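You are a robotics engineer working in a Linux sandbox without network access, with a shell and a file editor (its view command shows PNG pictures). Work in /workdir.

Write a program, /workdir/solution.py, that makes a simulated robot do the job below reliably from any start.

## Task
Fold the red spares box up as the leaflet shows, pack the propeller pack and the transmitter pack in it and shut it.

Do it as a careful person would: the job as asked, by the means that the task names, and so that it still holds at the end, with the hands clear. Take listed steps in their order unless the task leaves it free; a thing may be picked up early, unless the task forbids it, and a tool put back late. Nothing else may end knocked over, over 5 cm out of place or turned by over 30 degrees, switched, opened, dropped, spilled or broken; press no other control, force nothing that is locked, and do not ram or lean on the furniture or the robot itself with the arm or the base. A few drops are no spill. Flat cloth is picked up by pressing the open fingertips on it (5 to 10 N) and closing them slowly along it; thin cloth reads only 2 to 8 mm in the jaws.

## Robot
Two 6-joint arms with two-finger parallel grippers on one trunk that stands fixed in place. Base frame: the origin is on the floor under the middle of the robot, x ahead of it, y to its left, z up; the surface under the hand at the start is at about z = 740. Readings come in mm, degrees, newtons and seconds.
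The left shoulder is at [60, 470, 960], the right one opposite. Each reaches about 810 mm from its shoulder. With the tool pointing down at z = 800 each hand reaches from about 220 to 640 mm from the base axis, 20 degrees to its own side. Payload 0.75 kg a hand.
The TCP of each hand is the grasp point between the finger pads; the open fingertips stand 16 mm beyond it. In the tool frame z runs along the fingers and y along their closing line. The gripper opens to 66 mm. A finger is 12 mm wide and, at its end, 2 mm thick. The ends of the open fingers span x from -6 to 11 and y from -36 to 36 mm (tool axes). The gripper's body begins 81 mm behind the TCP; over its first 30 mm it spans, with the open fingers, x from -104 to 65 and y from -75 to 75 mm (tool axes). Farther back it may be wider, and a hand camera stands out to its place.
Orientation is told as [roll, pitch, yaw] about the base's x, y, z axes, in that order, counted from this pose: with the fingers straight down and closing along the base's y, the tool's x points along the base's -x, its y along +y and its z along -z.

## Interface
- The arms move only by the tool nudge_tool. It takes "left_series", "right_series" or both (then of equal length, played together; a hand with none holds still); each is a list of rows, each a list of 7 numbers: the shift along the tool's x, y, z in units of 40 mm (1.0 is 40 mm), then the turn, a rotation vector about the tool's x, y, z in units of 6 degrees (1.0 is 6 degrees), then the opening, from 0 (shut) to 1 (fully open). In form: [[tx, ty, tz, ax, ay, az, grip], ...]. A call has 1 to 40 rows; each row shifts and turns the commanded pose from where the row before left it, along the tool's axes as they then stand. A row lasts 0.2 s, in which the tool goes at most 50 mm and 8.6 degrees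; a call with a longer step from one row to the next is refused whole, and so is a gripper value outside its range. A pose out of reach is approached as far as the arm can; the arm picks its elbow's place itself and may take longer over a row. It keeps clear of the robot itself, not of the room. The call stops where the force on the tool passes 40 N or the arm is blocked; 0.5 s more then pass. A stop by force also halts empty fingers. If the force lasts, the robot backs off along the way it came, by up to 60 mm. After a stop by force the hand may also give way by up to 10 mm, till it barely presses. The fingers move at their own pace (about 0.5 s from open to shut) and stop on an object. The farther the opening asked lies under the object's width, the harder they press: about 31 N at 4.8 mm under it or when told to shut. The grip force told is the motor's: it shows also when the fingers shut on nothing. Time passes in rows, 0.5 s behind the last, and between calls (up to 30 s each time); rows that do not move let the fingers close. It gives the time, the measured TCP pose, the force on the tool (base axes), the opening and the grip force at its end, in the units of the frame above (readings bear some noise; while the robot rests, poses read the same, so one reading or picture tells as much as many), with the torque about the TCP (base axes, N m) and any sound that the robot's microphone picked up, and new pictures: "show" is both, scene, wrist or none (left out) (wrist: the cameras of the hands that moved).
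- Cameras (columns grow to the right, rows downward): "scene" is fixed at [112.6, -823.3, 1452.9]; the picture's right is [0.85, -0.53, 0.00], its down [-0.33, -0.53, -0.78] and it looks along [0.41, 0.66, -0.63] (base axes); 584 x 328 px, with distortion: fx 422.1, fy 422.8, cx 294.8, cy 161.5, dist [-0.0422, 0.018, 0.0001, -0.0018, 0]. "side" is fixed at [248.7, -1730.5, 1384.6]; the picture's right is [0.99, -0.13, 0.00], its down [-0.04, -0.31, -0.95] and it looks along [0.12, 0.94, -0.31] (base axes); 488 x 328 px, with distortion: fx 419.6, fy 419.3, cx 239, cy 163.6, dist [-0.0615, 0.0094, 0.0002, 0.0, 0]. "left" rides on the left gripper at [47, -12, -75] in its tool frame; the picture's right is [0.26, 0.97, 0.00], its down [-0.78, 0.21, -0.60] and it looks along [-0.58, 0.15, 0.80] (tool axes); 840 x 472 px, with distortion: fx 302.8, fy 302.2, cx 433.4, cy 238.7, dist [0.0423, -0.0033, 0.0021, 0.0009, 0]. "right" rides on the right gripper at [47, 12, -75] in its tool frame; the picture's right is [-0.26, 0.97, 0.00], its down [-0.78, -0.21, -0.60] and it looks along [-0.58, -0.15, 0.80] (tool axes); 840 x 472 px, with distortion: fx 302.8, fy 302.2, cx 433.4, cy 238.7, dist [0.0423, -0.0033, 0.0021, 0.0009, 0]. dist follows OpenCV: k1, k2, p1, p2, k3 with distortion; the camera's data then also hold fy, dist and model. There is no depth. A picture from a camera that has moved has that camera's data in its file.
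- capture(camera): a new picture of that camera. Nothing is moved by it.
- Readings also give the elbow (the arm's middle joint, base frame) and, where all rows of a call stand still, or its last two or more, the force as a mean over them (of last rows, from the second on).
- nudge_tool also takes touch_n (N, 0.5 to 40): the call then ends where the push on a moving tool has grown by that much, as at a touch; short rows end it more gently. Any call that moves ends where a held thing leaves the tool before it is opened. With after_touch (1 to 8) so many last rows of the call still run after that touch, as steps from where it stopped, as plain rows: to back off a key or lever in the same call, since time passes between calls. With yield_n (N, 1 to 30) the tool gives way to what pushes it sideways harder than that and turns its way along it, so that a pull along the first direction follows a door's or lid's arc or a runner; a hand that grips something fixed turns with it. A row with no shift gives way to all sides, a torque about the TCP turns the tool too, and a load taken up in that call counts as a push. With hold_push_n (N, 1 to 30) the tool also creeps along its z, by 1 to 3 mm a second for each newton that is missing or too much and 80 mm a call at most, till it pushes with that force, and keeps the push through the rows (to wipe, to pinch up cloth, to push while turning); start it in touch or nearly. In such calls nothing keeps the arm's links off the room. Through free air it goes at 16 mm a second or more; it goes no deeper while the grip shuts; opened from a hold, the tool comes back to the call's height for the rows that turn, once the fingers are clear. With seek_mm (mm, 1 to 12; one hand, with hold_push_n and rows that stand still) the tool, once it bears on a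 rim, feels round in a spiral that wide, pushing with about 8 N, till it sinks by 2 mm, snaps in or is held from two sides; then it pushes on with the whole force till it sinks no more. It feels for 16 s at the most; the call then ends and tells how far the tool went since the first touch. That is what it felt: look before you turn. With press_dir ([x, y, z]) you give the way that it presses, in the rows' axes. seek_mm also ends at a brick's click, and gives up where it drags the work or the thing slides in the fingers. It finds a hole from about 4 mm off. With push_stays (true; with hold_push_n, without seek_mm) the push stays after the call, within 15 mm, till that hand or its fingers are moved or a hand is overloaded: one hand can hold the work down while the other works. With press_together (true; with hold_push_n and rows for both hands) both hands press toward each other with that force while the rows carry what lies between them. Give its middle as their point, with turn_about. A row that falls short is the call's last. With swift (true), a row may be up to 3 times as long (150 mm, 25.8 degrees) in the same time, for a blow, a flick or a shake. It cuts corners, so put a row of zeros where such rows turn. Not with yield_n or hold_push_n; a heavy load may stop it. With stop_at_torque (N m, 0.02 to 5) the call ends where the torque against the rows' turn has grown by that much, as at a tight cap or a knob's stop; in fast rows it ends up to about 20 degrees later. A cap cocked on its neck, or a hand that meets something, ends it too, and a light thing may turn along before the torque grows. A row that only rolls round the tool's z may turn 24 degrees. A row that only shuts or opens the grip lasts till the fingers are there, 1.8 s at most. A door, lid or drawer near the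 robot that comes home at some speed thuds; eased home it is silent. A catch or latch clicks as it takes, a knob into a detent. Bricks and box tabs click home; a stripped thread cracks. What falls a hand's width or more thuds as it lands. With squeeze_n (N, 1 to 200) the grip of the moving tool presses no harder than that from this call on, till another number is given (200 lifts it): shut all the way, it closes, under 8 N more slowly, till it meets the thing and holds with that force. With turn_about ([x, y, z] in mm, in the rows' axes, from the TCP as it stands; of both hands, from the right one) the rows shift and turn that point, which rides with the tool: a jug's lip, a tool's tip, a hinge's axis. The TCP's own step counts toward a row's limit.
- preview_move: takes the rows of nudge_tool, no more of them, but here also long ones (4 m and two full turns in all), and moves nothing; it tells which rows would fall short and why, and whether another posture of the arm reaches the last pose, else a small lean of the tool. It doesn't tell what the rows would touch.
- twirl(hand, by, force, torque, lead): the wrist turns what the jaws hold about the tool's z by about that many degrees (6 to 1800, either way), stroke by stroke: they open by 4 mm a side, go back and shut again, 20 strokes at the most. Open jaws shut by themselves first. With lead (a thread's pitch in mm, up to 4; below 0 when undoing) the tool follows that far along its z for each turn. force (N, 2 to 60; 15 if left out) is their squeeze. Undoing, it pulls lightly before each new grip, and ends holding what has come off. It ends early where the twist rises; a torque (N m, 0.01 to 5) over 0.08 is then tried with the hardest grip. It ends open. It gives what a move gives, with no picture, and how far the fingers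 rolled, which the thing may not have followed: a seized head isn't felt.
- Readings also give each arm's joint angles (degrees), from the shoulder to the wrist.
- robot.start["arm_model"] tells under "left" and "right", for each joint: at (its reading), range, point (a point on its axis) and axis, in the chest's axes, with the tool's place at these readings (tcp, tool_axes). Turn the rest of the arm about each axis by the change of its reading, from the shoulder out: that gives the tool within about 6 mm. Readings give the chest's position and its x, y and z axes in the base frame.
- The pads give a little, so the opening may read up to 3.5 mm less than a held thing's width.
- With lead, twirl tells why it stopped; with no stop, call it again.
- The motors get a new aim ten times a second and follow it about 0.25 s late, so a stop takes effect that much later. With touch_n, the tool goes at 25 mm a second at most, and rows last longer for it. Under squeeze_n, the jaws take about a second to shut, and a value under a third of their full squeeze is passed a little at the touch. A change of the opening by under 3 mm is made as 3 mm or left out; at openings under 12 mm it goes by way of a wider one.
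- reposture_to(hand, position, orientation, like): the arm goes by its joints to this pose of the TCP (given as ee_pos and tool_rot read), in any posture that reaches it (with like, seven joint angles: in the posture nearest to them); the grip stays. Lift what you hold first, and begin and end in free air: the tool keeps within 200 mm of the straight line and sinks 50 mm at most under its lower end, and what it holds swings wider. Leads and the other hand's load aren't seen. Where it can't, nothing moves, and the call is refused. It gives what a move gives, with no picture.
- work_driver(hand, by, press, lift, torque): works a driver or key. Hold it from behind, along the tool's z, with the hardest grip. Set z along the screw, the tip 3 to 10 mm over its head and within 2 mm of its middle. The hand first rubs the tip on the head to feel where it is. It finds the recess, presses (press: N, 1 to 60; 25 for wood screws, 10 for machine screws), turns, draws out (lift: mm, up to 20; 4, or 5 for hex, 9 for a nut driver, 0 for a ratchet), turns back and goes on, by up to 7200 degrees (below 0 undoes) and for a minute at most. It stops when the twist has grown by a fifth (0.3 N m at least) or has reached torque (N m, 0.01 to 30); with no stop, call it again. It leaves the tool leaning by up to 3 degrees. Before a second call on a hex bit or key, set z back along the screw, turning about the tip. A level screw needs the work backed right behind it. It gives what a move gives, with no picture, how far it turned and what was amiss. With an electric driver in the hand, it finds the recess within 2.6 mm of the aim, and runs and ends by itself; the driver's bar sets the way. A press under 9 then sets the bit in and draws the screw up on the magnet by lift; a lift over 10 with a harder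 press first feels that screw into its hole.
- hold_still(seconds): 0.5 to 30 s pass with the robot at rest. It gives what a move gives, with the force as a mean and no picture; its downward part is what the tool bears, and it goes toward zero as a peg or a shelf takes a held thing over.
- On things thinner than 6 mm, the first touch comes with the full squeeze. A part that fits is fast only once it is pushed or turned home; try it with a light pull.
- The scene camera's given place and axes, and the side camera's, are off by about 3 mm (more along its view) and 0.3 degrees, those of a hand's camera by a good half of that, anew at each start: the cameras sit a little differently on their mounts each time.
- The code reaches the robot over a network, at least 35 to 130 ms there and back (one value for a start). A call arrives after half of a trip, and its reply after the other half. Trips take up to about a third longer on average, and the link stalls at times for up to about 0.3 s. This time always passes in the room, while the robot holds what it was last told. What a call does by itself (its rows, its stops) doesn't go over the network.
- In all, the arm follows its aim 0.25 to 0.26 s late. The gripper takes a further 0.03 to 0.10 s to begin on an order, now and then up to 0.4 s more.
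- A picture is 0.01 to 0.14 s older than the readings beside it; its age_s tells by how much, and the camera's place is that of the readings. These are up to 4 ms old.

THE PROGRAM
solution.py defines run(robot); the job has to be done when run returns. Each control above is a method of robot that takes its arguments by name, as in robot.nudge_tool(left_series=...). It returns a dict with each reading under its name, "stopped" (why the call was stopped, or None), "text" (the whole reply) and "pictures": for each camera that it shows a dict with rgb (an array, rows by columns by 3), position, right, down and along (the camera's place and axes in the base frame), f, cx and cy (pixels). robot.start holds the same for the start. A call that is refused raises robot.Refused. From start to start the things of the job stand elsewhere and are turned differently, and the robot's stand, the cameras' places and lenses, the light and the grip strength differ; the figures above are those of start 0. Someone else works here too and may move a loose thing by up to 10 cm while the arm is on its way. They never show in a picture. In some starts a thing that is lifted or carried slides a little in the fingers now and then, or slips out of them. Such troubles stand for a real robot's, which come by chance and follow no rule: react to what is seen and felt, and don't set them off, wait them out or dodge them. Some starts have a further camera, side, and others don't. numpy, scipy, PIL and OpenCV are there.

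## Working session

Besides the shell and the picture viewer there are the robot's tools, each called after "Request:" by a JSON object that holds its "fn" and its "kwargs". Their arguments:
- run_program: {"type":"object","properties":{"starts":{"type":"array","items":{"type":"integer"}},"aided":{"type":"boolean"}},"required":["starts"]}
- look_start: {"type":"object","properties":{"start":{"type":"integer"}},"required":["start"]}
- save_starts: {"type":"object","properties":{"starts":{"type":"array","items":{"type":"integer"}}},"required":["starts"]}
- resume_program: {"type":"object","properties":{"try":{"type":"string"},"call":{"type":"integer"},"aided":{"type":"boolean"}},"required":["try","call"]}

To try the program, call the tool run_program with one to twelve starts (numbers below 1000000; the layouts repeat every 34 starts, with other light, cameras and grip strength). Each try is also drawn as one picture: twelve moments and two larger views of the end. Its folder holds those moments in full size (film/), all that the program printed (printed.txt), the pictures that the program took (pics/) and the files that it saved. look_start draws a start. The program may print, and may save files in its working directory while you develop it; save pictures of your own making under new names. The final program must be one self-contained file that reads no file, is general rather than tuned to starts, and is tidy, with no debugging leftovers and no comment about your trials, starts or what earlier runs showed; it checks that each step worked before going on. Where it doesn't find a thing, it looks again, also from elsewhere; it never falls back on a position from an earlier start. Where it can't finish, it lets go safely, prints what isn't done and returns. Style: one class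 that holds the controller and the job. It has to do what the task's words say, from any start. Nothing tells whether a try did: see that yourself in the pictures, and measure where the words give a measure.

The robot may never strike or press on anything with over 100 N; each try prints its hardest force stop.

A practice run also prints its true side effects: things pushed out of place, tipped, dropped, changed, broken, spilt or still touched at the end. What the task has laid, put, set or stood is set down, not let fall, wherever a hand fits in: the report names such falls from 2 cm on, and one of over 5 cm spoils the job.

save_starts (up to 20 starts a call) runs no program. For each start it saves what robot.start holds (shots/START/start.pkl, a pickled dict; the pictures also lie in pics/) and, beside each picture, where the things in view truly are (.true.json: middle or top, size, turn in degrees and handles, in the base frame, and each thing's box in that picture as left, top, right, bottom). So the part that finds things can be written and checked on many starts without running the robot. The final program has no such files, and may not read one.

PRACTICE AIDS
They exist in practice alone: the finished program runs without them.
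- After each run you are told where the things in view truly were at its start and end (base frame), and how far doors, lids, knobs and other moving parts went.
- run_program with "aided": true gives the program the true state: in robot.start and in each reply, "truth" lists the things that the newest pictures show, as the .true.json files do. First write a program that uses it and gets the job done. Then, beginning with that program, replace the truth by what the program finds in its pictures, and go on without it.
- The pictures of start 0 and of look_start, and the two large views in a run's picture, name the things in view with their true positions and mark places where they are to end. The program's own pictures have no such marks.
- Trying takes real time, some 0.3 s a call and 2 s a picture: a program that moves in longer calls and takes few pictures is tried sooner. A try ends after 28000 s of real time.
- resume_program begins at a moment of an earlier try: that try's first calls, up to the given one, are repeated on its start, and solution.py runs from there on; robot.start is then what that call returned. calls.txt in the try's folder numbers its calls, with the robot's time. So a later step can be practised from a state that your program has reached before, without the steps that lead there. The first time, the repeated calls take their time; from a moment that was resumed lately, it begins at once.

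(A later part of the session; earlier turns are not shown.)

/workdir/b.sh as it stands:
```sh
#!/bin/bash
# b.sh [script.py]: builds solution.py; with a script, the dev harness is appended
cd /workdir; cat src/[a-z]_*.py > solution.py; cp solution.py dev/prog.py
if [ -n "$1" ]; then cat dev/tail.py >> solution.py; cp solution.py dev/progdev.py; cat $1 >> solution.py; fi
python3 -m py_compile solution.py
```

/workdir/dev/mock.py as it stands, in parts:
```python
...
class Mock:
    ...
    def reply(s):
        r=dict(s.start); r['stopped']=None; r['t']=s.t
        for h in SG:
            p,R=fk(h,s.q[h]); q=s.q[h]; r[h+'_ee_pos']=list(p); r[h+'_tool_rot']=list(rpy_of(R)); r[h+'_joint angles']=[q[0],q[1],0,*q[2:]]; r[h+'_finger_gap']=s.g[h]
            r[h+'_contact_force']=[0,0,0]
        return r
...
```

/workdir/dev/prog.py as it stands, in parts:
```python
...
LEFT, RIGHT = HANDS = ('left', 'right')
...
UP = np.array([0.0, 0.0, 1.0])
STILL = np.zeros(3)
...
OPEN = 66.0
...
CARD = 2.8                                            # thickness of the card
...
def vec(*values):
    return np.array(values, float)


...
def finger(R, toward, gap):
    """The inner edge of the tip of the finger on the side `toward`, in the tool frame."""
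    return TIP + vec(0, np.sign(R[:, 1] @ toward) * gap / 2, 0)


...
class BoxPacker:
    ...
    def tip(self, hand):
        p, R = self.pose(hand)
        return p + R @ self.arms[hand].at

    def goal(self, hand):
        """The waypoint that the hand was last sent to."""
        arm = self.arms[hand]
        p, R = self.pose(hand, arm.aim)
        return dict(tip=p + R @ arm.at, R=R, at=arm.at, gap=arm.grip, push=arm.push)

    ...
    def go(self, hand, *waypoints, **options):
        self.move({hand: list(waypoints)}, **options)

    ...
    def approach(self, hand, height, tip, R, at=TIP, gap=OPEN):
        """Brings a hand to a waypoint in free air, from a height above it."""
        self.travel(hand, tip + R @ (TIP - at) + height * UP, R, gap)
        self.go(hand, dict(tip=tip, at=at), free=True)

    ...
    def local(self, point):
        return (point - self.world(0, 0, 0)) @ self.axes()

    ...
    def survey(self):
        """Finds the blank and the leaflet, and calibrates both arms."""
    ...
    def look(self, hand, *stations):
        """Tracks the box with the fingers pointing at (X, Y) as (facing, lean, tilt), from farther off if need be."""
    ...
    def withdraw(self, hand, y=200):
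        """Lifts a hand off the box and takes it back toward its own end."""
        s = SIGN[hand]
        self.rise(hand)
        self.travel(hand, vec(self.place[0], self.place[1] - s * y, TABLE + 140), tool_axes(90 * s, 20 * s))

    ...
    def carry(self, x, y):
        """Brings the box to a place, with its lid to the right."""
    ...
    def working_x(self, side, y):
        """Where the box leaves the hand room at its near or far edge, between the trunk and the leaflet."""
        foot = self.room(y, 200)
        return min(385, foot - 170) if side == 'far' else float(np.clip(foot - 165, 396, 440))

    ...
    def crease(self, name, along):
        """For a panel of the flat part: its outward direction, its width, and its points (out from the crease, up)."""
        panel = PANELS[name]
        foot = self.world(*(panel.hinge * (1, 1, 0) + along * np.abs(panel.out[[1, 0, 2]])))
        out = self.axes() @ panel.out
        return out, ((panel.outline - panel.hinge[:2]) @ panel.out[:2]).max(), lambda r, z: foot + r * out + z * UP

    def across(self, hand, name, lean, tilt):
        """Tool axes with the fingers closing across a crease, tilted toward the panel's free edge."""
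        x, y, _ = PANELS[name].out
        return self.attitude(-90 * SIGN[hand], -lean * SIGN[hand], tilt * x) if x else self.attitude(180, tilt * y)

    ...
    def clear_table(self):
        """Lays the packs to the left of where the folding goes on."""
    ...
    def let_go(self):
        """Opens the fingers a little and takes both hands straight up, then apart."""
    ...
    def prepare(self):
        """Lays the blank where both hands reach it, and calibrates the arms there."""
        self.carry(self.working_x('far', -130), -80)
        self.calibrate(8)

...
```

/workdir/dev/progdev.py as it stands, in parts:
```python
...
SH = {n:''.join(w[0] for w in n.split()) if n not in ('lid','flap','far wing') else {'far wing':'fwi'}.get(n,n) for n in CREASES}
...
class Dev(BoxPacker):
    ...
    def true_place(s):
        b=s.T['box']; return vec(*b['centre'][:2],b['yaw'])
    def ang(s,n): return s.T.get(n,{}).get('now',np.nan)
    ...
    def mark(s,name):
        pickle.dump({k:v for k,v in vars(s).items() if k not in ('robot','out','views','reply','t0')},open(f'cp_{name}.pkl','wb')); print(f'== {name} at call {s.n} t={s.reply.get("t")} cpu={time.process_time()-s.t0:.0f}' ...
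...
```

Request:
{"fn": "resume_program", "kwargs": {"try": "runs/057_start3", "call": 366, "aided": true}}

```text
start 3: the program ran to its end; ended at 833 s after 105 calls; force stops 0; side effects: none; picture: runs/058_start3/film.png
truly, at the start (base frame, mm): red spares box middle [403.0, -62.0, 741.0], turned 159.0 degrees; propeller pack middle [376.0, 247.0, 749.0], turned -141.0 degrees; red spares box inside top [402.0, -64.0, 743.0], turned 159.0 degrees; transmitter pack middle [662.0, 207.0, 749.0], turned -172.0 degrees; red spares box back wall middle [364.0, -162.0, 741.0], turned to -0.0 degrees (shut 90.0, open 0.0); red spares box right back ear middle [259.0, -121.0, 741.0], turned to 0.0 degrees (shut 90.0, open 0.0); red spares box right side middle [298.0, -21.0, 741.0], turned to 0.0 degrees (shut 90.0, open 0.0); red spares box lid middle [327.0, -257.0, 741.0], turned to 0.0 degrees (shut 90.0, open 0.0); red spares box right lid wing middle [231.0, -223.0, 741.0], turned to 0.0 degrees (shut 90.0, open 0.0); red spares box front wall middle [442.0, 38.0, 741.0], turned to -0.0 degrees (shut 90.0, open 0.0); red spares box left back ear middle [468.0, -202.0, 741.0], turned to 0.0 degrees (shut 90.0, open 0.0); red spares box left side middle [507.0, -103.0, 741.0], turned to 0.0 degrees (shut 90.0, open 0.0); red spares box right front ear middle [337.0, 79.0, 741.0], turned to -0.0 degrees (shut 90.0, open 0.0); red spares box wall top middle [452.0, 65.0, 741.0], turned to -0.0 degrees (shut 90.0, open 0.0); red spares box left lid wing middle [420.0, -297.0, 741.0], turned to 0.0 degrees (shut 90.0, open 0.0); red spares box inner wall middle [463.0, 91.0, 741.0], turned to -0.0 degrees (shut 90.0, open 0.0)
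truly, at the end (base frame, mm): red spares box middle [428.0, 49.0, 742.0], turned -173.0 degrees; propeller pack middle [380.0, 286.0, 749.0], turned 180.0 degrees; red spares box inside top [428.0, 47.0, 743.0], turned -173.0 degrees; transmitter pack middle [520.0, 287.0, 749.0], turned 178.0 degrees; red spares box right lid wing middle [354.0, -175.0, 743.0], turned to 2.9 degrees (shut 90.0, open 0.0); red spares box lid middle [454.0, -159.0, 741.0], turned to 0.2 degrees (shut 90.0, open 0.0); red spares box right back ear middle [331.0, -71.0, 747.0], turned to 0.2 degrees (shut 90.0, open 0.0); red spares box lid flap middle [466.0, -256.0, 742.0], turned to 0.5 degrees (shut 90.0, open 0.0); red spares box back wall middle [441.0, -58.0, 742.0], turned to -0.2 degrees (shut 90.0, open 0.0); red spares box inner wall middle [408.0, 212.0, 742.0], turned to -0.1 degrees (shut 90.0, open 0.0); red spares box left lid wing middle [555.0, -150.0, 742.0], turned to 0.8 degrees (shut 90.0, open 0.0); red spares box right side middle [317.0, 35.0, 747.0], turned to 11.8 degrees (shut 90.0, open 0.0); red spares box wall top middle [411.0, 184.0, 742.0], turned to -0.1 degrees (shut 90.0, open 0.0); red spares box front wall middle [415.0, 155.0, 742.0], turned to 0.2 degrees (shut 90.0, open 0.0); red spares box left back ear middle [552.0, -44.0, 744.0], turned to -0.1 degrees (shut 90.0, open 0.0); red spares box left front ear middle [526.0, 169.0, 744.0], turned to -0.1 degrees (shut 90.0, open 0.0)
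truly, parts that move: red spares box back wall turns from 90 (shut) to 0 (open) degrees: -0 at the start, -0.3 to 0.3 on the way, -0.2 at the end; red spares box right back ear turns from 90 (shut) to 0 (open) degrees: 0 at the start, 0 to 0.2 on the way, 0.2 at the end; red spares box right side turns from 90 (shut) to 0 (open) degrees: 0 at the start, 0 to 34.6 on the way, 11.8 at the end; red spares box lid turns from 90 (shut) to 0 (open) degrees: 0 at the start, -0.2 to 0.2 on the way, 0.2 at the end; red spares box right lid wing turns from 90 (shut) to 0 (open) degrees: 0 at the start, 0 to 18.2 on the way, 2.9 at the end; red spares box front wall turns from 90 (shut) to 0 (open) degrees: -0 at the start, -0 to 0.6 on the way, 0.2 at the end; red spares box left back ear turns from 90 (shut) to 0 (open) degrees: 0 at the start, -0.1 to 0.3 on the way, -0.1 at the end; red spares box left side turns from 90 (shut) to 0 (open) degrees: 0 at the start, 0 to 18.1 on the way, 6.6 at the end
```

```bash
cd /workdir; cat runs/058*/o.txt | cut -c1-160
```

```text
 see 370 r  146/149 [443.   50.  185.1] e[4.  4.  0.1] 
 see 384 r  152/156 [434.   46.9 180.5] e[4.  3.9 0.5] 
 see 391 r  149/155 [415.5  46.8 180.5] e[4.5 3.8 0.5] 
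 see 395 r  404/409 [416.1  45.1 180.6] e[5.1 2.1 0.6] 
== a at call 395 t=None cpu=3
 nw l8 P18 H0 65.2/8 a0.6 zi2.5 d-0.2 F1,15 y0.0
     2,10: 64.8/8 a6.6 zi2.7 d-0.1 F-1,17 y0.0
     4,10: 64.8/8 a8.4 zi2.7 d0.9 F2,17 y0.0
     5,10: 64.4/8 a9.5 zi2.6 d0.7 F2,16 y0.0
     6,10: 54.8/1 a0.2 zi2.8 d8.2 F-3,14 y0.0 rest 0
 nw l0 P18 H0 64.4/8 a0.6 zi2.8 d-0.2 F3,10 y0.0
     2,10: 64.4/8 a6.9 zi2.8 d-0.2 F4,18 y0.0
     4,10: 64.0/8 a9.8 zi3.2 d0.0 F3,19 y0.0
     5,10: 64.0/8 a11.3 zi2.8 d-0.2 F4,18 y0.0
     6,10: 64.0/8 a12.3 zi2.8 d-0.2 F5,18 y0.0
     7,10: 58.4/1 a0.1 zi3.0 d9.9 F-1,15 y0.0 rest 0
 nw l8 P24 H0 65.2/8 a0.2 zi2.5 d-0.3 F1,14 y0.0
     2,15: 63.2/12 a6.5 zi2.5 d-0.4 F2,19 y0.0
     4,15: 62.8/13 a8.6 zi2.7 d0.6 F3,22 y0.0
     5,15: 59.6/14 a9.7 zi2.5 d0.3 F4,22 y0.0
     6,15: 59.2/13 a11.1 zi2.4 d0.3 F4,22 y0.0
     7,15: 45.2/0 a0.4 zi2.8 d8.1 F-1,19 y0.0 rest 1
 nw l0 P24 H0 65.6/8 a0.1 zi2.6 d-0.2 F3,14 y0.0
     2,15: 65.2/13 a6.6 zi2.9 d-0.1 F0,19 y0.0
     4,15: 63.6/16 a9.7 zi2.8 d-0.3 F1,20 y0.0
     5,15: 63.6/16 a11.1 zi3.0 d-0.1 F3,21 y0.0
     6,15: 60.4/13 a11.9 zi2.6 d-0.1 F6,21 y0.0
     7,15: 60.0/13 a13.2 zi2.7 d0.1 F5,22 y0.0
     8,15: 60.0/15 a14.4 zi2.7 d0.2 F5,22 y0.0
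     9,15: 59.2/13 a15.5 zi2.5 d0.1 F5,21 y0.0
     10,15: 49.6/0 a0.5 zi3.0 d11.2 F-0,19 y0.0 rest 1
 nw l20 P24 H0 60.0/6 a0.7 zi2.3 d-0.7 F5,18 y0.0
     2,15: 51.2/13 a6.1 zi2.2 d-0.6 F6,23 y0.0
     4,15: 51.2/16 a8.8 zi2.2 d-0.6 F8,24 y0.0
     5,15: 50.8/15 a9.7 zi2.3 d-0.6 F7,24 y0.0
     6,15: 50.4/14 a11.1 zi2.4 d-0.5 F7,22 y0.0
     7,15: 50.4/13 a12.2 zi2.4 d-0.5 F10,25 y0.0
     8,15: 50.4/14 a13.2 zi2.3 d-0.6 F8,24 y0.0
     9,15: 50.4/13 a14.9 zi2.2 d-0.8 F10,25 y0.0
     10,15: 50.0/12 a16.0 zi2.2 d-0.8 F10,26 y0.0
     12,15: 50.0/12 a18.2 zi2.3 d-0.7 F8,24 y0.0 rest 3
```

```bash
cd /workdir && cat > /tmp/p6.py <<'EOF'
def probe(s,hand,name,along,lean,S,P=27,H=3,top=30):
    self=s; s.place=s.true_place()+s.bias; arm=s.arms[hand]
    out, width, point = self.crease(name, along)
    upright, low = self.across(hand, name, lean, 0), vec(5*np.sign(lean), 0, 0)
    outer=lambda gap: finger(upright, out, gap) + low
    inner=lambda gap: finger(upright, -out, gap) + low
    A=lambda t: self.across(hand, name, lean, t)
    Fz=lambda: s.reply[hand+"_contact_force"][2]
    more=lambda: arm.push-np.clip(P-Fz(),-6,6)*UP
    self.approach(hand, 40, point(width + 6, 8), A(-5), outer(OPEN))
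    self.go(hand, dict(tip=point(width + 6, -3)), dict(push=-2*UP), step=4, rest=False); p0=s.true_place()
    arm.level = arm.level - np.clip(self.local(self.tip(hand))[2], -4, 4) * UP
    for inward in 3, 8, 12:
        self.go(hand, dict(tip=point(width - inward, 0)), step=3, rest=False)
        edge = (self.tip(hand) - point(0, 0)) @ out
        if edge < width - 1.5: break
    self.go(hand, dict(tip=point(edge - 1, 0), R=A(-1.7), push=-20 * UP), step=3)
    edge = (self.tip(hand) - point(0, 0)) @ out
    o=f' {SH[name]} l{lean} S{S} F{Fz():.0f}'
    def G():
        F=vec(*s.reply[hand+"_contact_force"]); return f' |{arm.gap:.0f}/{s.reply[hand+"_grip_force"]:.0f} a{s.ang(name):.0f} F{F@out:.0f},{F[2]:.0f}'
    self.go(hand, dict(tip=point(edge, 0), at=outer(OPEN - 2), gap=width + 1), squeeze_n=10); o+=G(); g=arm.gap
    self.go(hand, dict(tip=point(edge - g, CARD), at=inner(g), R=A(-.7),push=arm.push-H*out), dict(R=A(2)), twist=3, rest=False); o+=G()
    self.go(hand, dict(R=A(3),push=more()), twist=3, rest=False); o+=G()
    self.go(hand, dict(R=A(4),push=more()),{}, twist=3, rest=False,squeeze_n=S); o+=G()
    for t in 14,top:
        self.go(hand, dict(R=A(t)), twist=3, rest=False); o+=G()
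        if s.reply[hand+"_grip_force"]<3: break
    arm.at, arm.grip = inner(arm.gap), arm.gap; pinned = self.goal(hand)['tip']
    self.go(hand, dict(push=-2 * UP), dict(gap=OPEN, at=inner(OPEN), push=STILL), {}, dict(tip=pinned + 12 * UP + 3 * out), dict(tip=point(width + 8, 45), at=outer(OPEN), R=upright), squeeze_n=200)
    r=s.ang(name)+(s.ang('wall top') if name=='inner wall' else 0)
    print(o,f'rest {r:.0f} moved',s.true_place()-p0); return r
def tryit(s,*a,**k):
    try: return probe(s,*a,**k)
    except Setback as e:
        print('sb'); s.let_go(); return 0
EOF
cat /tmp/p6.py > /tmp/s6.py; cat >> /tmp/s6.py <<'EOF'
def script(s):
    s.survey(); s.clear_table(); s.prepare(); s.mark('cal')
    s.bias=s.place-s.true_place()
    def series(hand,name,al,lean,**k):
        for S in 14,19,24:
            if tryit(s,hand,name,al,lean,S,**k)>7: break
        s.place=s.true_place()+s.bias; s.angles[name]=s.ang(name)
    for side,part in ('far','side'),('near','side'),('near','wing'),('far','wing'):
        sg=1 if side=='near' else -1; name=f'{side} {part}'; s.unsure={}
        if part=='side': s.carry(s.working_x(side,-130),-80); s.look(RIGHT, (-10 * sg, 95, -90, -12, 0), (95 * sg, 70, -90, -20, -5 * sg))
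        else: s.carry(s.working_x(side,-170),50); s.look(RIGHT, (0, 260, -90, -8, 0), (95 * sg, 240, -90, -18, -5 * sg))
        series(RIGHT,name,50 if part=='side' else 228,0)
    s.look(RIGHT, (0, 290, -90, -8, 0), (30, 270, 180, -5, -20)); series(RIGHT,'flap',0,0)
    s.carry(375,-55); s.withdraw(RIGHT); s.look(LEFT, (0, -130, 90, 12, 0), (30, -110, 180, 15, -20)); series(LEFT,'inner wall',0,0,top=40)
EOF
./b.sh /tmp/s6.py
```

```text
(no output)
```

Request:
{"fn": "run_program", "kwargs": {"starts": [0,3,19,20,32,5,11], "aided": true}}

```text
start 0: the program ran to its end; ended at 784 s after 416 calls; force stops 6, the hardest at 47 N; side effects: none; picture: runs/059_start0/film.png
truly, at the start (base frame, mm): red spares box middle [416.0, -175.0, 741.0], turned -149.0 degrees; propeller pack middle [345.0, 149.0, 749.0], turned 150.0 degrees; red spares box inside top [417.0, -176.0, 743.0], turned -149.0 degrees; transmitter pack middle [458.0, 193.0, 749.0], turned 88.0 degrees; red spares box right front ear middle [265.0, -141.0, 741.0], turned to -0.0 degrees (shut 90.0, open 0.0); red spares box right side middle [320.0, -233.0, 741.0], turned to 0.0 degrees (shut 90.0, open 0.0); red spares box inner wall middle [331.0, -34.0, 741.0], turned to -0.0 degrees (shut 90.0, open 0.0); red spares box front wall middle [361.0, -83.0, 741.0], turned to -0.0 degrees (shut 90.0, open 0.0); red spares box wall top middle [346.0, -58.0, 741.0], turned to -0.0 degrees (shut 90.0, open 0.0); red spares box right back ear middle [376.0, -324.0, 741.0], turned to 0.0 degrees (shut 90.0, open 0.0); red spares box left front ear middle [457.0, -25.0, 741.0], turned to -0.0 degrees (shut 90.0, open 0.0); red spares box back wall middle [472.0, -267.0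, 741.0], turned to -0.0 degrees (shut 90.0, open 0.0); red spares box left side middle [512.0, -117.0, 741.0], turned to 0.0 degrees (shut 90.0, open 0.0); red spares box left back ear middle [567.0, -209.0, 741.0], turned to 0.0 degrees (shut 90.0, open 0.0); red spares box right lid wing middle [439.0, -409.0, 741.0], turned to 0.0 degrees (shut 90.0, open 0.0); red spares box lid middle [524.0, -354.0, 741.0], turned to 0.0 degrees (shut 90.0, open 0.0)
truly, at the end (base frame, mm): red spares box middle [380.0, -65.0, 742.0], turned 177.0 degrees; propeller pack middle [384.0, 290.0, 749.0], turned 179.0 degrees; red spares box inside top [380.0, -67.0, 743.0], turned 177.0 degrees; transmitter pack middle [522.0, 291.0, 749.0], turned -180.0 degrees; red spares box lid middle [367.0, -274.0, 741.0], turned to 0.0 degrees (shut 90.0, open 0.0); red spares box right lid wing middle [266.0, -271.0, 745.0], turned to 11.3 degrees (shut 90.0, open 0.0); red spares box lid flap middle [361.0, -369.0, 752.0], turned to 29.7 degrees (shut 90.0, open 0.0); red spares box back wall middle [373.0, -172.0, 742.0], turned to -0.0 degrees (shut 90.0, open 0.0); red spares box right back ear middle [263.0, -165.0, 751.0], turned to 0.2 degrees (shut 90.0, open 0.0); red spares box left lid wing middle [468.0, -283.0, 746.0], turned to 12.6 degrees (shut 90.0, open 0.0); red spares box inner wall middle [390.0, 98.0, 749.0], turned to 15.9 degrees (shut 90.0, open 0.0); red spares box left back ear middle [484.0, -179.0, 747.0], turned to 0.1 degrees (shut 90.0, open 0.0); red spares box wall top middle [388.0, 71.0, 742.0], turned to 0.3 degrees (shut 90.0, open 0.0); red spares box right side middle [270.0, -59.0, 751.0], turned to 22.3 degrees (shut 90.0, open 0.0); red spares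 box right front ear middle [276.0, 49.0, 751.0], turned to 0.1 degrees (shut 90.0, open 0.0); red spares box front wall middle [386.0, 42.0, 742.0], turned to -0.0 degrees (shut 90.0, open 0.0)
truly, parts that move: red spares box right front ear turns from 90 (shut) to 0 (open) degrees: -0 at the start, -0 to 0.3 on the way, 0.1 at the end; red spares box right side turns from 90 (shut) to 0 (open) degrees: 0 at the start, 0 to 52.1 on the way, 22.3 at the end; red spares box inner wall turns from 90 (shut) to 0 (open) degrees: -0 at the start, -0.3 to 27.4 on the way, 15.9 at the end; red spares box front wall turns from 90 (shut) to 0 (open) degrees: -0 at the start, -0.2 to 0.8 on the way, -0 at the end; red spares box wall top turns from 90 (shut) to 0 (open) degrees: -0 at the start, -0.2 to 9.9 on the way, 0.3 at the end; red spares box right back ear turns from 90 (shut) to 0 (open) degrees: 0 at the start, 0 to 0.4 on the way, 0.2 at the end; red spares box left front ear turns from 90 (shut) to 0 (open) degrees: -0 at the start, -0.1 to 0.2 on the way, -0.1 at the end; red spares box back wall turns from 90 (shut) to 0 (open) degrees: -0 at the start, -0.5 to 0.6 on the way, -0 at the end

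start 3: the program ran to its end; ended at 776 s after 413 calls; force stops 6, the hardest at 47 N; side effects: none; picture: runs/059_start3/film.png
truly, at the start (base frame, mm): red spares box middle [403.0, -62.0, 741.0], turned 159.0 degrees; propeller pack middle [376.0, 247.0, 749.0], turned -141.0 degrees; red spares box inside top [402.0, -64.0, 743.0], turned 159.0 degrees; transmitter pack middle [662.0, 207.0, 749.0], turned -172.0 degrees; red spares box back wall middle [364.0, -162.0, 741.0], turned to -0.0 degrees (shut 90.0, open 0.0); red spares box right back ear middle [259.0, -121.0, 741.0], turned to 0.0 degrees (shut 90.0, open 0.0); red spares box right side middle [298.0, -21.0, 741.0], turned to 0.0 degrees (shut 90.0, open 0.0); red spares box lid middle [327.0, -257.0, 741.0], turned to 0.0 degrees (shut 90.0, open 0.0); red spares box right lid wing middle [231.0, -223.0, 741.0], turned to 0.0 degrees (shut 90.0, open 0.0); red spares box front wall middle [442.0, 38.0, 741.0], turned to -0.0 degrees (shut 90.0, open 0.0); red spares box left back ear middle [468.0, -202.0, 741.0], turned to 0.0 degrees (shut 90.0, open 0.0); red spares box left side middle [507.0, -103.0, 741.0], turned to 0.0 degrees (shut 90.0, open 0.0); red spares box right front ear middle [337.0, 79.0, 741.0], turned to -0.0 degrees (shut 90.0, open 0.0); red spares box wall top middle [452.0, 65.0, 741.0], turned to -0.0 degrees (shut 90.0, open 0.0); red spares box left lid wing middle [420.0, -297.0, 741.0], turned to 0.0 degrees (shut 90.0, open 0.0); red spares box inner wall middle [463.0, 91.0, 741.0], turned to -0.0 degrees (shut 90.0, open 0.0)
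truly, at the end (base frame, mm): red spares box middle [371.0, -59.0, 742.0], turned 177.0 degrees; propeller pack middle [382.0, 286.0, 749.0], turned 179.0 degrees; red spares box inside top [371.0, -61.0, 743.0], turned 177.0 degrees; transmitter pack middle [522.0, 286.0, 749.0], turned 180.0 degrees; red spares box inner wall middle [381.0, 103.0, 752.0], turned to 23.3 degrees (shut 90.0, open 0.0); red spares box wall top middle [379.0, 77.0, 742.0], turned to 1.3 degrees (shut 90.0, open 0.0); red spares box front wall middle [377.0, 48.0, 741.0], turned to 0.0 degrees (shut 90.0, open 0.0); red spares box left front ear middle [489.0, 42.0, 747.0], turned to -0.1 degrees (shut 90.0, open 0.0); red spares box right front ear middle [268.0, 55.0, 752.0], turned to 0.1 degrees (shut 90.0, open 0.0); red spares box left side middle [482.0, -66.0, 747.0], turned to 12.7 degrees (shut 90.0, open 0.0); red spares box right side middle [261.0, -53.0, 752.0], turned to 23.2 degrees (shut 90.0, open 0.0); red spares box back wall middle [365.0, -166.0, 742.0], turned to -0.0 degrees (shut 90.0, open 0.0); red spares box left back ear middle [476.0, -172.0, 747.0], turned to -0.1 degrees (shut 90.0, open 0.0); red spares box right back ear middle [255.0, -159.0, 752.0], turned to 0.1 degrees (shut 90.0, open 0.0); red spares box right lid wing middle [260.0, -266.0, 751.0], turned to 29.5 degrees (shut 90.0, open 0.0); red spares box lid middle [359.0, -268.0, 741.0], turned to 0.0 degrees (shut 90.0, open 0.0)
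truly, parts that move: red spares box back wall turns from 90 (shut) to 0 (open) degrees: -0 at the start, -0.3 to 0.4 on the way, -0 at the end; red spares box right back ear turns from 90 (shut) to 0 (open) degrees: 0 at the start, 0 to 0.2 on the way, 0.1 at the end; red spares box right side turns from 90 (shut) to 0 (open) degrees: 0 at the start, 0 to 51.3 on the way, 23.2 at the end; red spares box lid turns from 90 (shut) to 0 (open) degrees: 0 at the start, -0.3 to 0.2 on the way, 0 at the end; red spares box right lid wing turns from 90 (shut) to 0 (open) degrees: 0 at the start, 0 to 60.1 on the way, 29.5 at the end; red spares box front wall turns from 90 (shut) to 0 (open) degrees: -0 at the start, -0.2 to 0.9 on the way, 0 at the end; red spares box left back ear turns from 90 (shut) to 0 (open) degrees: 0 at the start, -0.1 to 0.1 on the way, -0.1 at the end; red spares box left side turns from 90 (shut) to 0 (open) degrees: 0 at the start, 0 to 20.6 on the way, 12.7 at the end

start 19: the program ran to its end; ended at 722 s after 394 calls; force stops 6, the hardest at 47 N; side effects: none; picture: runs/059_start19/film.png
truly, at the start (base frame, mm): red spares box middle [275.0, -72.0, 741.0], turned -167.0 degrees; propeller pack middle [358.0, 225.0, 749.0], turned 77.0 degrees; red spares box inside top [275.0, -74.0, 743.0], turned -167.0 degrees; transmitter pack middle [497.0, 49.0, 749.0], turned 176.0 degrees; red spares box back wall middle [299.0, -177.0, 741.0], turned to -0.0 degrees (shut 90.0, open 0.0); red spares box left side middle [384.0, -47.0, 741.0], turned to 0.0 degrees (shut 90.0, open 0.0); red spares box inner wall middle [238.0, 88.0, 741.0], turned to -0.0 degrees (shut 90.0, open 0.0); red spares box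 front wall middle [251.0, 32.0, 741.0], turned to -0.0 degrees (shut 90.0, open 0.0); red spares box wall top middle [245.0, 60.0, 741.0], turned to -0.0 degrees (shut 90.0, open 0.0); red spares box left back ear middle [408.0, -151.0, 741.0], turned to 0.0 degrees (shut 90.0, open 0.0); red spares box right back ear middle [190.0, -202.0, 741.0], turned to 0.0 degrees (shut 90.0, open 0.0); red spares box left front ear middle [360.0, 57.0, 741.0], turned to -0.0 degrees (shut 90.0, open 0.0); red spares box lid middle [322.0, -276.0, 741.0], turned to 0.0 degrees (shut 90.0, open 0.0); red spares box left lid wing middle [422.0, -257.0, 741.0], turned to 0.0 degrees (shut 90.0, open 0.0); red spares box right lid wing middle [223.0, -302.0, 741.0], turned to 0.0 degrees (shut 90.0, open 0.0); red spares box lid flap middle [344.0, -371.0, 741.0], turned to 0.0 degrees (shut 90.0, open 0.0)
truly, at the end (base frame, mm): red spares box middle [384.0, -72.0, 742.0], turned 180.0 degrees; propeller pack middle [393.0, 290.0, 749.0], turned -1.0 degrees; red spares box inside top [384.0, -74.0, 743.0], turned 180.0 degrees; transmitter pack middle [532.0, 289.0, 749.0], turned 180.0 degrees; red spares box right lid wing middle [282.0, -284.0, 750.0], turned to 26.8 degrees (shut 90.0, open 0.0); red spares box lid middle [382.0, -281.0, 741.0], turned to -0.0 degrees (shut 90.0, open 0.0); red spares box right back ear middle [272.0, -178.0, 750.0], turned to 0.1 degrees (shut 90.0, open 0.0); red spares box back wall middle [383.0, -179.0, 741.0], turned to 0.0 degrees (shut 90.0, open 0.0); red spares box lid flap middle [381.0, -378.0, 747.0], turned to 14.8 degrees (shut 90.0, open 0.0); red spares box left lid wing middle [483.0, -285.0, 747.0], turned to 15.7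 degrees (shut 90.0, open 0.0); red spares box left back ear middle [494.0, -180.0, 746.0], turned to 0.5 degrees (shut 90.0, open 0.0); red spares box inner wall middle [385.0, 92.0, 747.0], turned to 13.4 degrees (shut 90.0, open 0.0); red spares box right side middle [273.0, -71.0, 750.0], turned to 20.5 degrees (shut 90.0, open 0.0); red spares box wall top middle [385.0, 64.0, 742.0], turned to 0.1 degrees (shut 90.0, open 0.0); leaflet middle [661.0, -260.0, 873.0], turned -84.0 degrees; red spares box right front ear middle [274.0, 36.0, 751.0], turned to 0.1 degrees (shut 90.0, open 0.0)
truly, parts that move: red spares box back wall turns from 90 (shut) to 0 (open) degrees: -0 at the start, -0.4 to 0.4 on the way, 0 at the end; red spares box left side turns from 90 (shut) to 0 (open) degrees: 0 at the start, 0 to 20.3 on the way, 9.6 at the end; red spares box inner wall turns from 90 (shut) to 0 (open) degrees: -0 at the start, -0.1 to 35.6 on the way, 13.4 at the end; red spares box front wall turns from 90 (shut) to 0 (open) degrees: -0 at the start, -0.2 to 0.5 on the way, -0 at the end; red spares box wall top turns from 90 (shut) to 0 (open) degrees: -0 at the start, -0.1 to 9.9 on the way, 0.1 at the end; red spares box left back ear turns from 90 (shut) to 0 (open) degrees: 0 at the start, 0 to 0.8 on the way, 0.5 at the end; red spares box right back ear turns from 90 (shut) to 0 (open) degrees: 0 at the start, 0 to 0.4 on the way, 0.1 at the end; red spares box left front ear turns from 90 (shut) to 0 (open) degrees: -0 at the start, -0 to 0.2 on the way, 0 at the end

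start 20: the program ran to its end; ended at 836 s after 435 calls; force stops 9, the hardest at 47 N; side effects: none; picture: runs/059_start20/film.png
truly, at the start (base frame, mm): red spares box middle [283.0, -68.0, 741.0], turned -172.0 degrees; propeller pack middle [446.0, 273.0, 749.0], turned -82.0 degrees; red spares box inside top [283.0, -70.0, 743.0], turned -172.0 degrees; transmitter pack middle [305.0, 186.0, 749.0], turned 75.0 degrees; red spares box back wall middle [298.0, -174.0, 741.0], turned to -0.0 degrees (shut 90.0, open 0.0); red spares box right side middle [172.0, -84.0, 741.0], turned to 0.0 degrees (shut 90.0, open 0.0); red spares box left side middle [394.0, -52.0, 741.0], turned to 0.0 degrees (shut 90.0, open 0.0); red spares box front wall middle [268.0, 38.0, 741.0], turned to -0.0 degrees (shut 90.0, open 0.0); red spares box inner wall middle [260.0, 95.0, 741.0], turned to 0.0 degrees (shut 90.0, open 0.0); red spares box left front ear middle [378.0, 54.0, 741.0], turned to -0.0 degrees (shut 90.0, open 0.0); red spares box right back ear middle [187.0, -189.0, 741.0], turned to 0.0 degrees (shut 90.0, open 0.0); red spares box wall top middle [264.0, 67.0, 741.0], turned to -0.0 degrees (shut 90.0, open 0.0); red spares box left back ear middle [409.0, -158.0, 741.0], turned to 0.0 degrees (shut 90.0, open 0.0); red spares box lid middle [312.0, -275.0, 741.0], turned to 0.0 degrees (shut 90.0, open 0.0); red spares box right lid wing middle [212.0, -293.0, 741.0], turned to 0.0 degrees (shut 90.0, open 0.0); red spares box left lid wing middle [413.0, -264.0, 741.0], turned to 0.0 degrees (shut 90.0, open 0.0)
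truly, at the end (base frame, mm): red spares box middle [379.0, -64.0, 742.0], turned 177.0 degrees; propeller pack middle [484.0, 291.0, 749.0], turned -1.0 degrees; red spares box inside top [379.0, -65.0, 743.0], turned 177.0 degrees; transmitter pack middle [348.0, 290.0, 749.0], turned -1.0 degrees; red spares box right lid wing middle [268.0, -270.0, 751.0], turned to 27.6 degrees (shut 90.0, open 0.0); red spares box lid middle [368.0, -273.0, 741.0], turned to -0.0 degrees (shut 90.0, open 0.0); red spares box lid flap middle [362.0, -368.0, 750.0], turned to 25.2 degrees (shut 90.0, open 0.0); red spares box back wall middle [373.0, -171.0, 741.0], turned to 0.0 degrees (shut 90.0, open 0.0); red spares box left lid wing middle [468.0, -281.0, 748.0], turned to 18.1 degrees (shut 90.0, open 0.0); red spares box right back ear middle [263.0, -164.0, 751.0], turned to 0.1 degrees (shut 90.0, open 0.0); red spares box inner wall middle [388.0, 99.0, 750.0], turned to 18.1 degrees (shut 90.0, open 0.0); red spares box left back ear middle [484.0, -176.0, 747.0], turned to -0.1 degrees (shut 90.0, open 0.0); red spares box wall top middle [387.0, 72.0, 742.0], turned to 1.4 degrees (shut 90.0, open 0.0); red spares box right side middle [269.0, -58.0, 751.0], turned to 22.1 degrees (shut 90.0, open 0.0); red spares box right front ear middle [275.0, 50.0, 751.0], turned to 0.2 degrees (shut 90.0, open 0.0); red spares box front wall middle [385.0, 43.0, 742.0], turned to -0.0 degrees (shut 90.0, open 0.0)
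truly, parts that move: red spares box back wall turns from 90 (shut) to 0 (open) degrees: -0 at the start, -0.4 to 0.3 on the way, 0 at the end; red spares box right side turns from 90 (shut) to 0 (open) degrees: 0 at the start, 0 to 53.7 on the way, 22.1 at the end; red spares box left side turns from 90 (shut) to 0 (open) degrees: 0 at the start, 0 to 20.6 on the way, 13 at the end; red spares box front wall turns from 90 (shut) to 0 (open) degrees: -0 at the start, -0.2 to 0.4 on the way, -0 at the end; red spares box inner wall turns from 90 (shut) to 0 (open) degrees: 0 at the start, 0 to 44.6 on the way, 18.1 at the end; red spares box left front ear turns from 90 (shut) to 0 (open) degrees: -0 at the start, -0.1 to -0 on the way, -0.1 at the end; red spares box right back ear turns from 90 (shut) to 0 (open) degrees: 0 at the start, 0 to 0.3 on the way, 0.1 at the end; red spares box wall top turns from 90 (shut) to 0 (open) degrees: -0 at the start, -0.1 to 9.9 on the way, 1.4 at the end

start 32: the program ran to its end; ended at 767 s after 412 calls; force stops 7, the hardest at 48 N; side effects: none; picture: runs/059_start32/film.png
truly, at the start (base frame, mm): red spares box middle [275.0, -46.0, 741.0], turned 164.0 degrees; propeller pack middle [552.0, 103.0, 749.0], turned 130.0 degrees; red spares box inside top [274.0, -47.0, 743.0], turned 164.0 degrees; transmitter pack middle [372.0, 228.0, 749.0], turned -44.0 degrees; red spares box left back ear middle [352.0, -180.0, 741.0], turned to 0.0 degrees (shut 90.0, open 0.0); red spares box left side middle [382.0, -77.0, 741.0], turned to -0.0 degrees (shut 90.0, open 0.0); red spares box back wall middle [245.0, -149.0, 741.0], turned to -0.0 degrees (shut 90.0, open 0.0); red spares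 box left lid wing middle [312.0, -278.0, 741.0], turned to 0.0 degrees (shut 90.0, open 0.0); red spares box inner wall middle [321.0, 112.0, 741.0], turned to -0.0 degrees (shut 90.0, open 0.0); red spares box lid middle [216.0, -247.0, 741.0], turned to -0.0 degrees (shut 90.0, open 0.0); red spares box left front ear middle [413.0, 26.0, 741.0], turned to -0.0 degrees (shut 90.0, open 0.0); red spares box wall top middle [313.0, 85.0, 741.0], turned to -0.0 degrees (shut 90.0, open 0.0); red spares box front wall middle [305.0, 57.0, 741.0], turned to -0.0 degrees (shut 90.0, open 0.0); red spares box right side middle [167.0, -14.0, 741.0], turned to -0.0 degrees (shut 90.0, open 0.0); red spares box right front ear middle [198.0, 89.0, 741.0], turned to -0.0 degrees (shut 90.0, open 0.0); red spares box lid flap middle [188.0, -340.0, 741.0], turned to 0.0 degrees (shut 90.0, open 0.0)
truly, at the end (base frame, mm): red spares box middle [378.0, -72.0, 742.0], turned -179.0 degrees; propeller pack middle [492.0, 290.0, 749.0], turned 179.0 degrees; red spares box inside top [378.0, -74.0, 743.0], turned -179.0 degrees; transmitter pack middle [352.0, 290.0, 749.0], turned 0.0 degrees; red spares box right lid wing middle [283.0, -287.0, 750.0], turned to 26.8 degrees (shut 90.0, open 0.0); red spares box lid middle [382.0, -281.0, 741.0], turned to 0.0 degrees (shut 90.0, open 0.0); red spares box lid flap middle [385.0, -376.0, 752.0], turned to 30.4 degrees (shut 90.0, open 0.0); red spares box right back ear middle [269.0, -182.0, 748.0], turned to 0.1 degrees (shut 90.0, open 0.0); red spares box back wall middle [380.0, -179.0, 741.0], turned to 0.0 degrees (shut 90.0, open 0.0); red spares box left lid wing middle [483.0, -282.0, 748.0], turned to 20.6 degrees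 (shut 90.0, open 0.0); red spares box inner wall middle [374.0, 90.0, 751.0], turned to 21.1 degrees (shut 90.0, open 0.0); red spares box left back ear middle [491.0, -176.0, 748.0], turned to -0.1 degrees (shut 90.0, open 0.0); red spares box right side middle [266.0, -75.0, 748.0], turned to 14.5 degrees (shut 90.0, open 0.0); red spares box wall top middle [374.0, 64.0, 742.0], turned to 1.3 degrees (shut 90.0, open 0.0); leaflet middle [659.0, -274.0, 873.0], turned -101.0 degrees; red spares box front wall middle [375.0, 35.0, 742.0], turned to -0.0 degrees (shut 90.0, open 0.0)
truly, parts that move: red spares box left back ear turns from 90 (shut) to 0 (open) degrees: 0 at the start, -0.1 to 0.3 on the way, -0.1 at the end; red spares box left side turns from 90 (shut) to 0 (open) degrees: -0 at the start, -0.1 to 41.3 on the way, 15.1 at the end; red spares box back wall turns from 90 (shut) to 0 (open) degrees: -0 at the start, -0.3 to 0.2 on the way, 0 at the end; red spares box left lid wing turns from 90 (shut) to 0 (open) degrees: 0 at the start, 0 to 50.1 on the way, 20.6 at the end; red spares box inner wall turns from 90 (shut) to 0 (open) degrees: -0 at the start, -0.2 to 49.7 on the way, 21.1 at the end; red spares box lid turns from 90 (shut) to 0 (open) degrees: -0 at the start, -0.2 to 0.3 on the way, 0 at the end; red spares box left front ear turns from 90 (shut) to 0 (open) degrees: -0 at the start, -0.1 to -0 on the way, -0.1 at the end; red spares box wall top turns from 90 (shut) to 0 (open) degrees: -0 at the start, -0.1 to 10.3 on the way, 1.3 at the end

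start 5: the program ran to its end; ended at 795 s after 415 calls; force stops 6, the hardest at 50 N; side effects: none; picture: runs/059_start5/film.png
truly, at the start (base frame, mm): red spares box middle [394.0, -178.0, 741.0], turned -154.0 degrees; propeller pack middle [315.0, 162.0, 749.0], turned 5.0 degrees; red spares box inside top [395.0, -179.0, 743.0], turned -154.0 degrees; transmitter pack middle [456.0, 80.0, 749.0], turned 68.0 degrees; red spares box back wall middle [441.0, -274.0, 741.0], turned to -0.0 degrees (shut 90.0, open 0.0); red spares box right side middle [293.0, -226.0, 741.0], turned to 0.0 degrees (shut 90.0, open 0.0); red spares box right back ear middle [339.0, -322.0, 741.0], turned to 0.0 degrees (shut 90.0, open 0.0); red spares box front wall middle [348.0, -81.0, 741.0], turned to -0.0 degrees (shut 90.0, open 0.0); red spares box left side middle [495.0, -129.0, 741.0], turned to 0.0 degrees (shut 90.0, open 0.0); red spares box right front ear middle [247.0, -129.0, 741.0], turned to -0.0 degrees (shut 90.0, open 0.0); red spares box left back ear middle [541.0, -225.0, 741.0], turned to 0.0 degrees (shut 90.0, open 0.0); red spares box lid middle [485.0, -366.0, 741.0], turned to 0.0 degrees (shut 90.0, open 0.0); red spares box right lid wing middle [394.0, -413.0, 741.0], turned to 0.0 degrees (shut 90.0, open 0.0); red spares box wall top middle [335.0, -55.0, 741.0], turned to -0.0 degrees (shut 90.0, open 0.0); red spares box inner wall middle [323.0, -29.0, 741.0], turned to -0.0 degrees (shut 90.0, open 0.0); red spares box left front ear middle [448.0, -32.0, 741.0], turned to -0.0 degrees (shut 90.0, open 0.0)
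truly, at the end (base frame, mm): red spares box middle [376.0, -62.0, 742.0], turned 179.0 degrees; propeller pack middle [385.0, 287.0, 749.0], turned 0.0 degrees; red spares box inside top [376.0, -64.0, 743.0], turned 179.0 degrees; transmitter pack middle [529.0, 286.0, 749.0], turned -180.0 degrees; red spares box inner wall middle [379.0, 101.0, 750.0], turned to 19.4 degrees (shut 90.0, open 0.0); red spares box wall top middle [378.0, 74.0, 742.0], turned to -0.0 degrees (shut 90.0, open 0.0); red spares box front wall middle [378.0, 45.0, 742.0], turned to -0.1 degrees (shut 90.0, open 0.0); red spares box left front ear middle [489.0, 44.0, 747.0], turned to -0.1 degrees (shut 90.0, open 0.0); red spares box right front ear middle [267.0, 47.0, 748.0], turned to 0.1 degrees (shut 90.0, open 0.0); red spares box left side middle [488.0, -63.0, 748.0], turned to 13.5 degrees (shut 90.0, open 0.0); red spares box right side middle [265.0, -60.0, 748.0], turned to 14.7 degrees (shut 90.0, open 0.0); red spares box back wall middle [375.0, -169.0, 742.0], turned to 0.0 degrees (shut 90.0, open 0.0); red spares box left back ear middle [486.0, -170.0, 747.0], turned to 0.0 degrees (shut 90.0, open 0.0); red spares box right back ear middle [264.0, -167.0, 748.0], turned to 0.2 degrees (shut 90.0, open 0.0); red spares box right lid wing middle [274.0, -273.0, 751.0], turned to 29.0 degrees (shut 90.0, open 0.0); red spares box lid middle [374.0, -271.0, 742.0], turned to -0.0 degrees (shut 90.0, open 0.0)
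truly, parts that move: red spares box back wall turns from 90 (shut) to 0 (open) degrees: -0 at the start, -0.4 to 0.5 on the way, 0 at the end; red spares box right side turns from 90 (shut) to 0 (open) degrees: 0 at the start, 0 to 39.1 on the way, 14.7 at the end; red spares box right back ear turns from 90 (shut) to 0 (open) degrees: 0 at the start, 0 to 0.3 on the way, 0.2 at the end; red spares box front wall turns from 90 (shut) to 0 (open) degrees: -0 at the start, -0.2 to 0.5 on the way, -0.1 at the end; red spares box left side turns from 90 (shut) to 0 (open) degrees: 0 at the start, 0 to 21.1 on the way, 13.5 at the end; red spares box right front ear turns from 90 (shut) to 0 (open) degrees: -0 at the start, -0 to 0.2 on the way, 0.1 at the end; red spares box left back ear turns from 90 (shut) to 0 (open) degrees: 0 at the start, 0 to 0.3 on the way, 0 at the end; red spares box lid turns from 90 (shut) to 0 (open) degrees: 0 at the start, -0.6 to 0.3 on the way, -0 at the end

start 11: the program ran to its end; ended at 828 s after 416 calls; force stops 0; side effects: none; picture: runs/059_start11/film.png
truly, at the start (base frame, mm): red spares box middle [455.0, -167.0, 741.0], turned -159.0 degrees; propeller pack middle [332.0, 204.0, 749.0], turned -63.0 degrees; red spares box inside top [455.0, -168.0, 743.0], turned -159.0 degrees; transmitter pack middle [450.0, 106.0, 749.0], turned 51.0 degrees; red spares box right front ear middle [312.0, -107.0, 741.0], turned to -0.0 degrees (shut 90.0, open 0.0); red spares box right side middle [350.0, -207.0, 741.0], turned to 0.0 degrees (shut 90.0, open 0.0); red spares box front wall middle [416.0, -67.0, 741.0], turned to -0.0 degrees (shut 90.0, open 0.0); red spares box wall top middle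 [406.0, -40.0, 741.0], turned to -0.0 degrees (shut 90.0, open 0.0); red spares box inner wall middle [396.0, -13.0, 741.0], turned to -0.0 degrees (shut 90.0, open 0.0); red spares box right back ear middle [388.0, -307.0, 741.0], turned to 0.0 degrees (shut 90.0, open 0.0); red spares box back wall middle [493.0, -267.0, 741.0], turned to -0.0 degrees (shut 90.0, open 0.0); red spares box left front ear middle [521.0, -26.0, 741.0], turned to -0.0 degrees (shut 90.0, open 0.0); red spares box left side middle [559.0, -127.0, 741.0], turned to 0.0 degrees (shut 90.0, open 0.0); red spares box right lid wing middle [436.0, -402.0, 741.0], turned to 0.0 degrees (shut 90.0, open 0.0); red spares box left back ear middle [597.0, -226.0, 741.0], turned to 0.0 degrees (shut 90.0, open 0.0); red spares box lid middle [530.0, -362.0, 741.0], turned to 0.0 degrees (shut 90.0, open 0.0)
truly, at the end (base frame, mm): red spares box middle [508.0, -15.0, 741.0], turned 177.0 degrees; propeller pack middle [373.0, 318.0, 749.0], turned 0.0 degrees; red spares box inside top [508.0, -17.0, 743.0], turned 177.0 degrees; transmitter pack middle [515.0, 317.0, 749.0], turned 0.0 degrees; red spares box back wall middle [502.0, -122.0, 741.0], turned to 0.0 degrees (shut 90.0, open 0.0); red spares box left side middle [619.0, -21.0, 749.0], turned to 16.8 degrees (shut 90.0, open 0.0); red spares box left back ear middle [613.0, -127.0, 749.0], turned to 0.2 degrees (shut 90.0, open 0.0); red spares box right side middle [396.0, -10.0, 748.0], turned to 13.7 degrees (shut 90.0, open 0.0); red spares box right back ear middle [391.0, -116.0, 748.0], turned to 0.3 degrees (shut 90.0, open 0.0); red spares box front wall middle [513.0, 92.0, 742.0], turned to 0.2 degrees (shut 90.0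, open 0.0); red spares box left front ear middle [623.0, 87.0, 750.0], turned to 3.0 degrees (shut 90.0, open 0.0); red spares box wall top middle [515.0, 121.0, 742.0], turned to -0.0 degrees (shut 90.0, open 0.0); red spares box lid middle [497.0, -224.0, 741.0], turned to -0.0 degrees (shut 90.0, open 0.0); red spares box right front ear middle [402.0, 98.0, 748.0], turned to 0.2 degrees (shut 90.0, open 0.0); red spares box left lid wing middle [599.0, -233.0, 742.0], turned to 0.2 degrees (shut 90.0, open 0.0); red spares box inner wall middle [516.0, 149.0, 742.0], turned to 0.0 degrees (shut 90.0, open 0.0)
truly, parts that move: red spares box right front ear turns from 90 (shut) to 0 (open) degrees: -0 at the start, -0 to 0.3 on the way, 0.2 at the end; red spares box right side turns from 90 (shut) to 0 (open) degrees: 0 at the start, 0 to 39.2 on the way, 13.7 at the end; red spares box front wall turns from 90 (shut) to 0 (open) degrees: -0 at the start, -0 to 0.4 on the way, 0.2 at the end; red spares box wall top turns from 90 (shut) to 0 (open) degrees: -0 at the start, -0 to -0 on the way, -0 at the end; red spares box inner wall turns from 90 (shut) to 0 (open) degrees: -0 at the start, -0 to -0 on the way, 0 at the end; red spares box right back ear turns from 90 (shut) to 0 (open) degrees: 0 at the start, 0 to 0.3 on the way, 0.3 at the end; red spares box back wall turns from 90 (shut) to 0 (open) degrees: -0 at the start, -0.1 to 0.2 on the way, 0 at the end; red spares box left front ear turns from 90 (shut) to 0 (open) degrees: -0 at the start, -0 to 9.6 on the way, 3 at the end
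```

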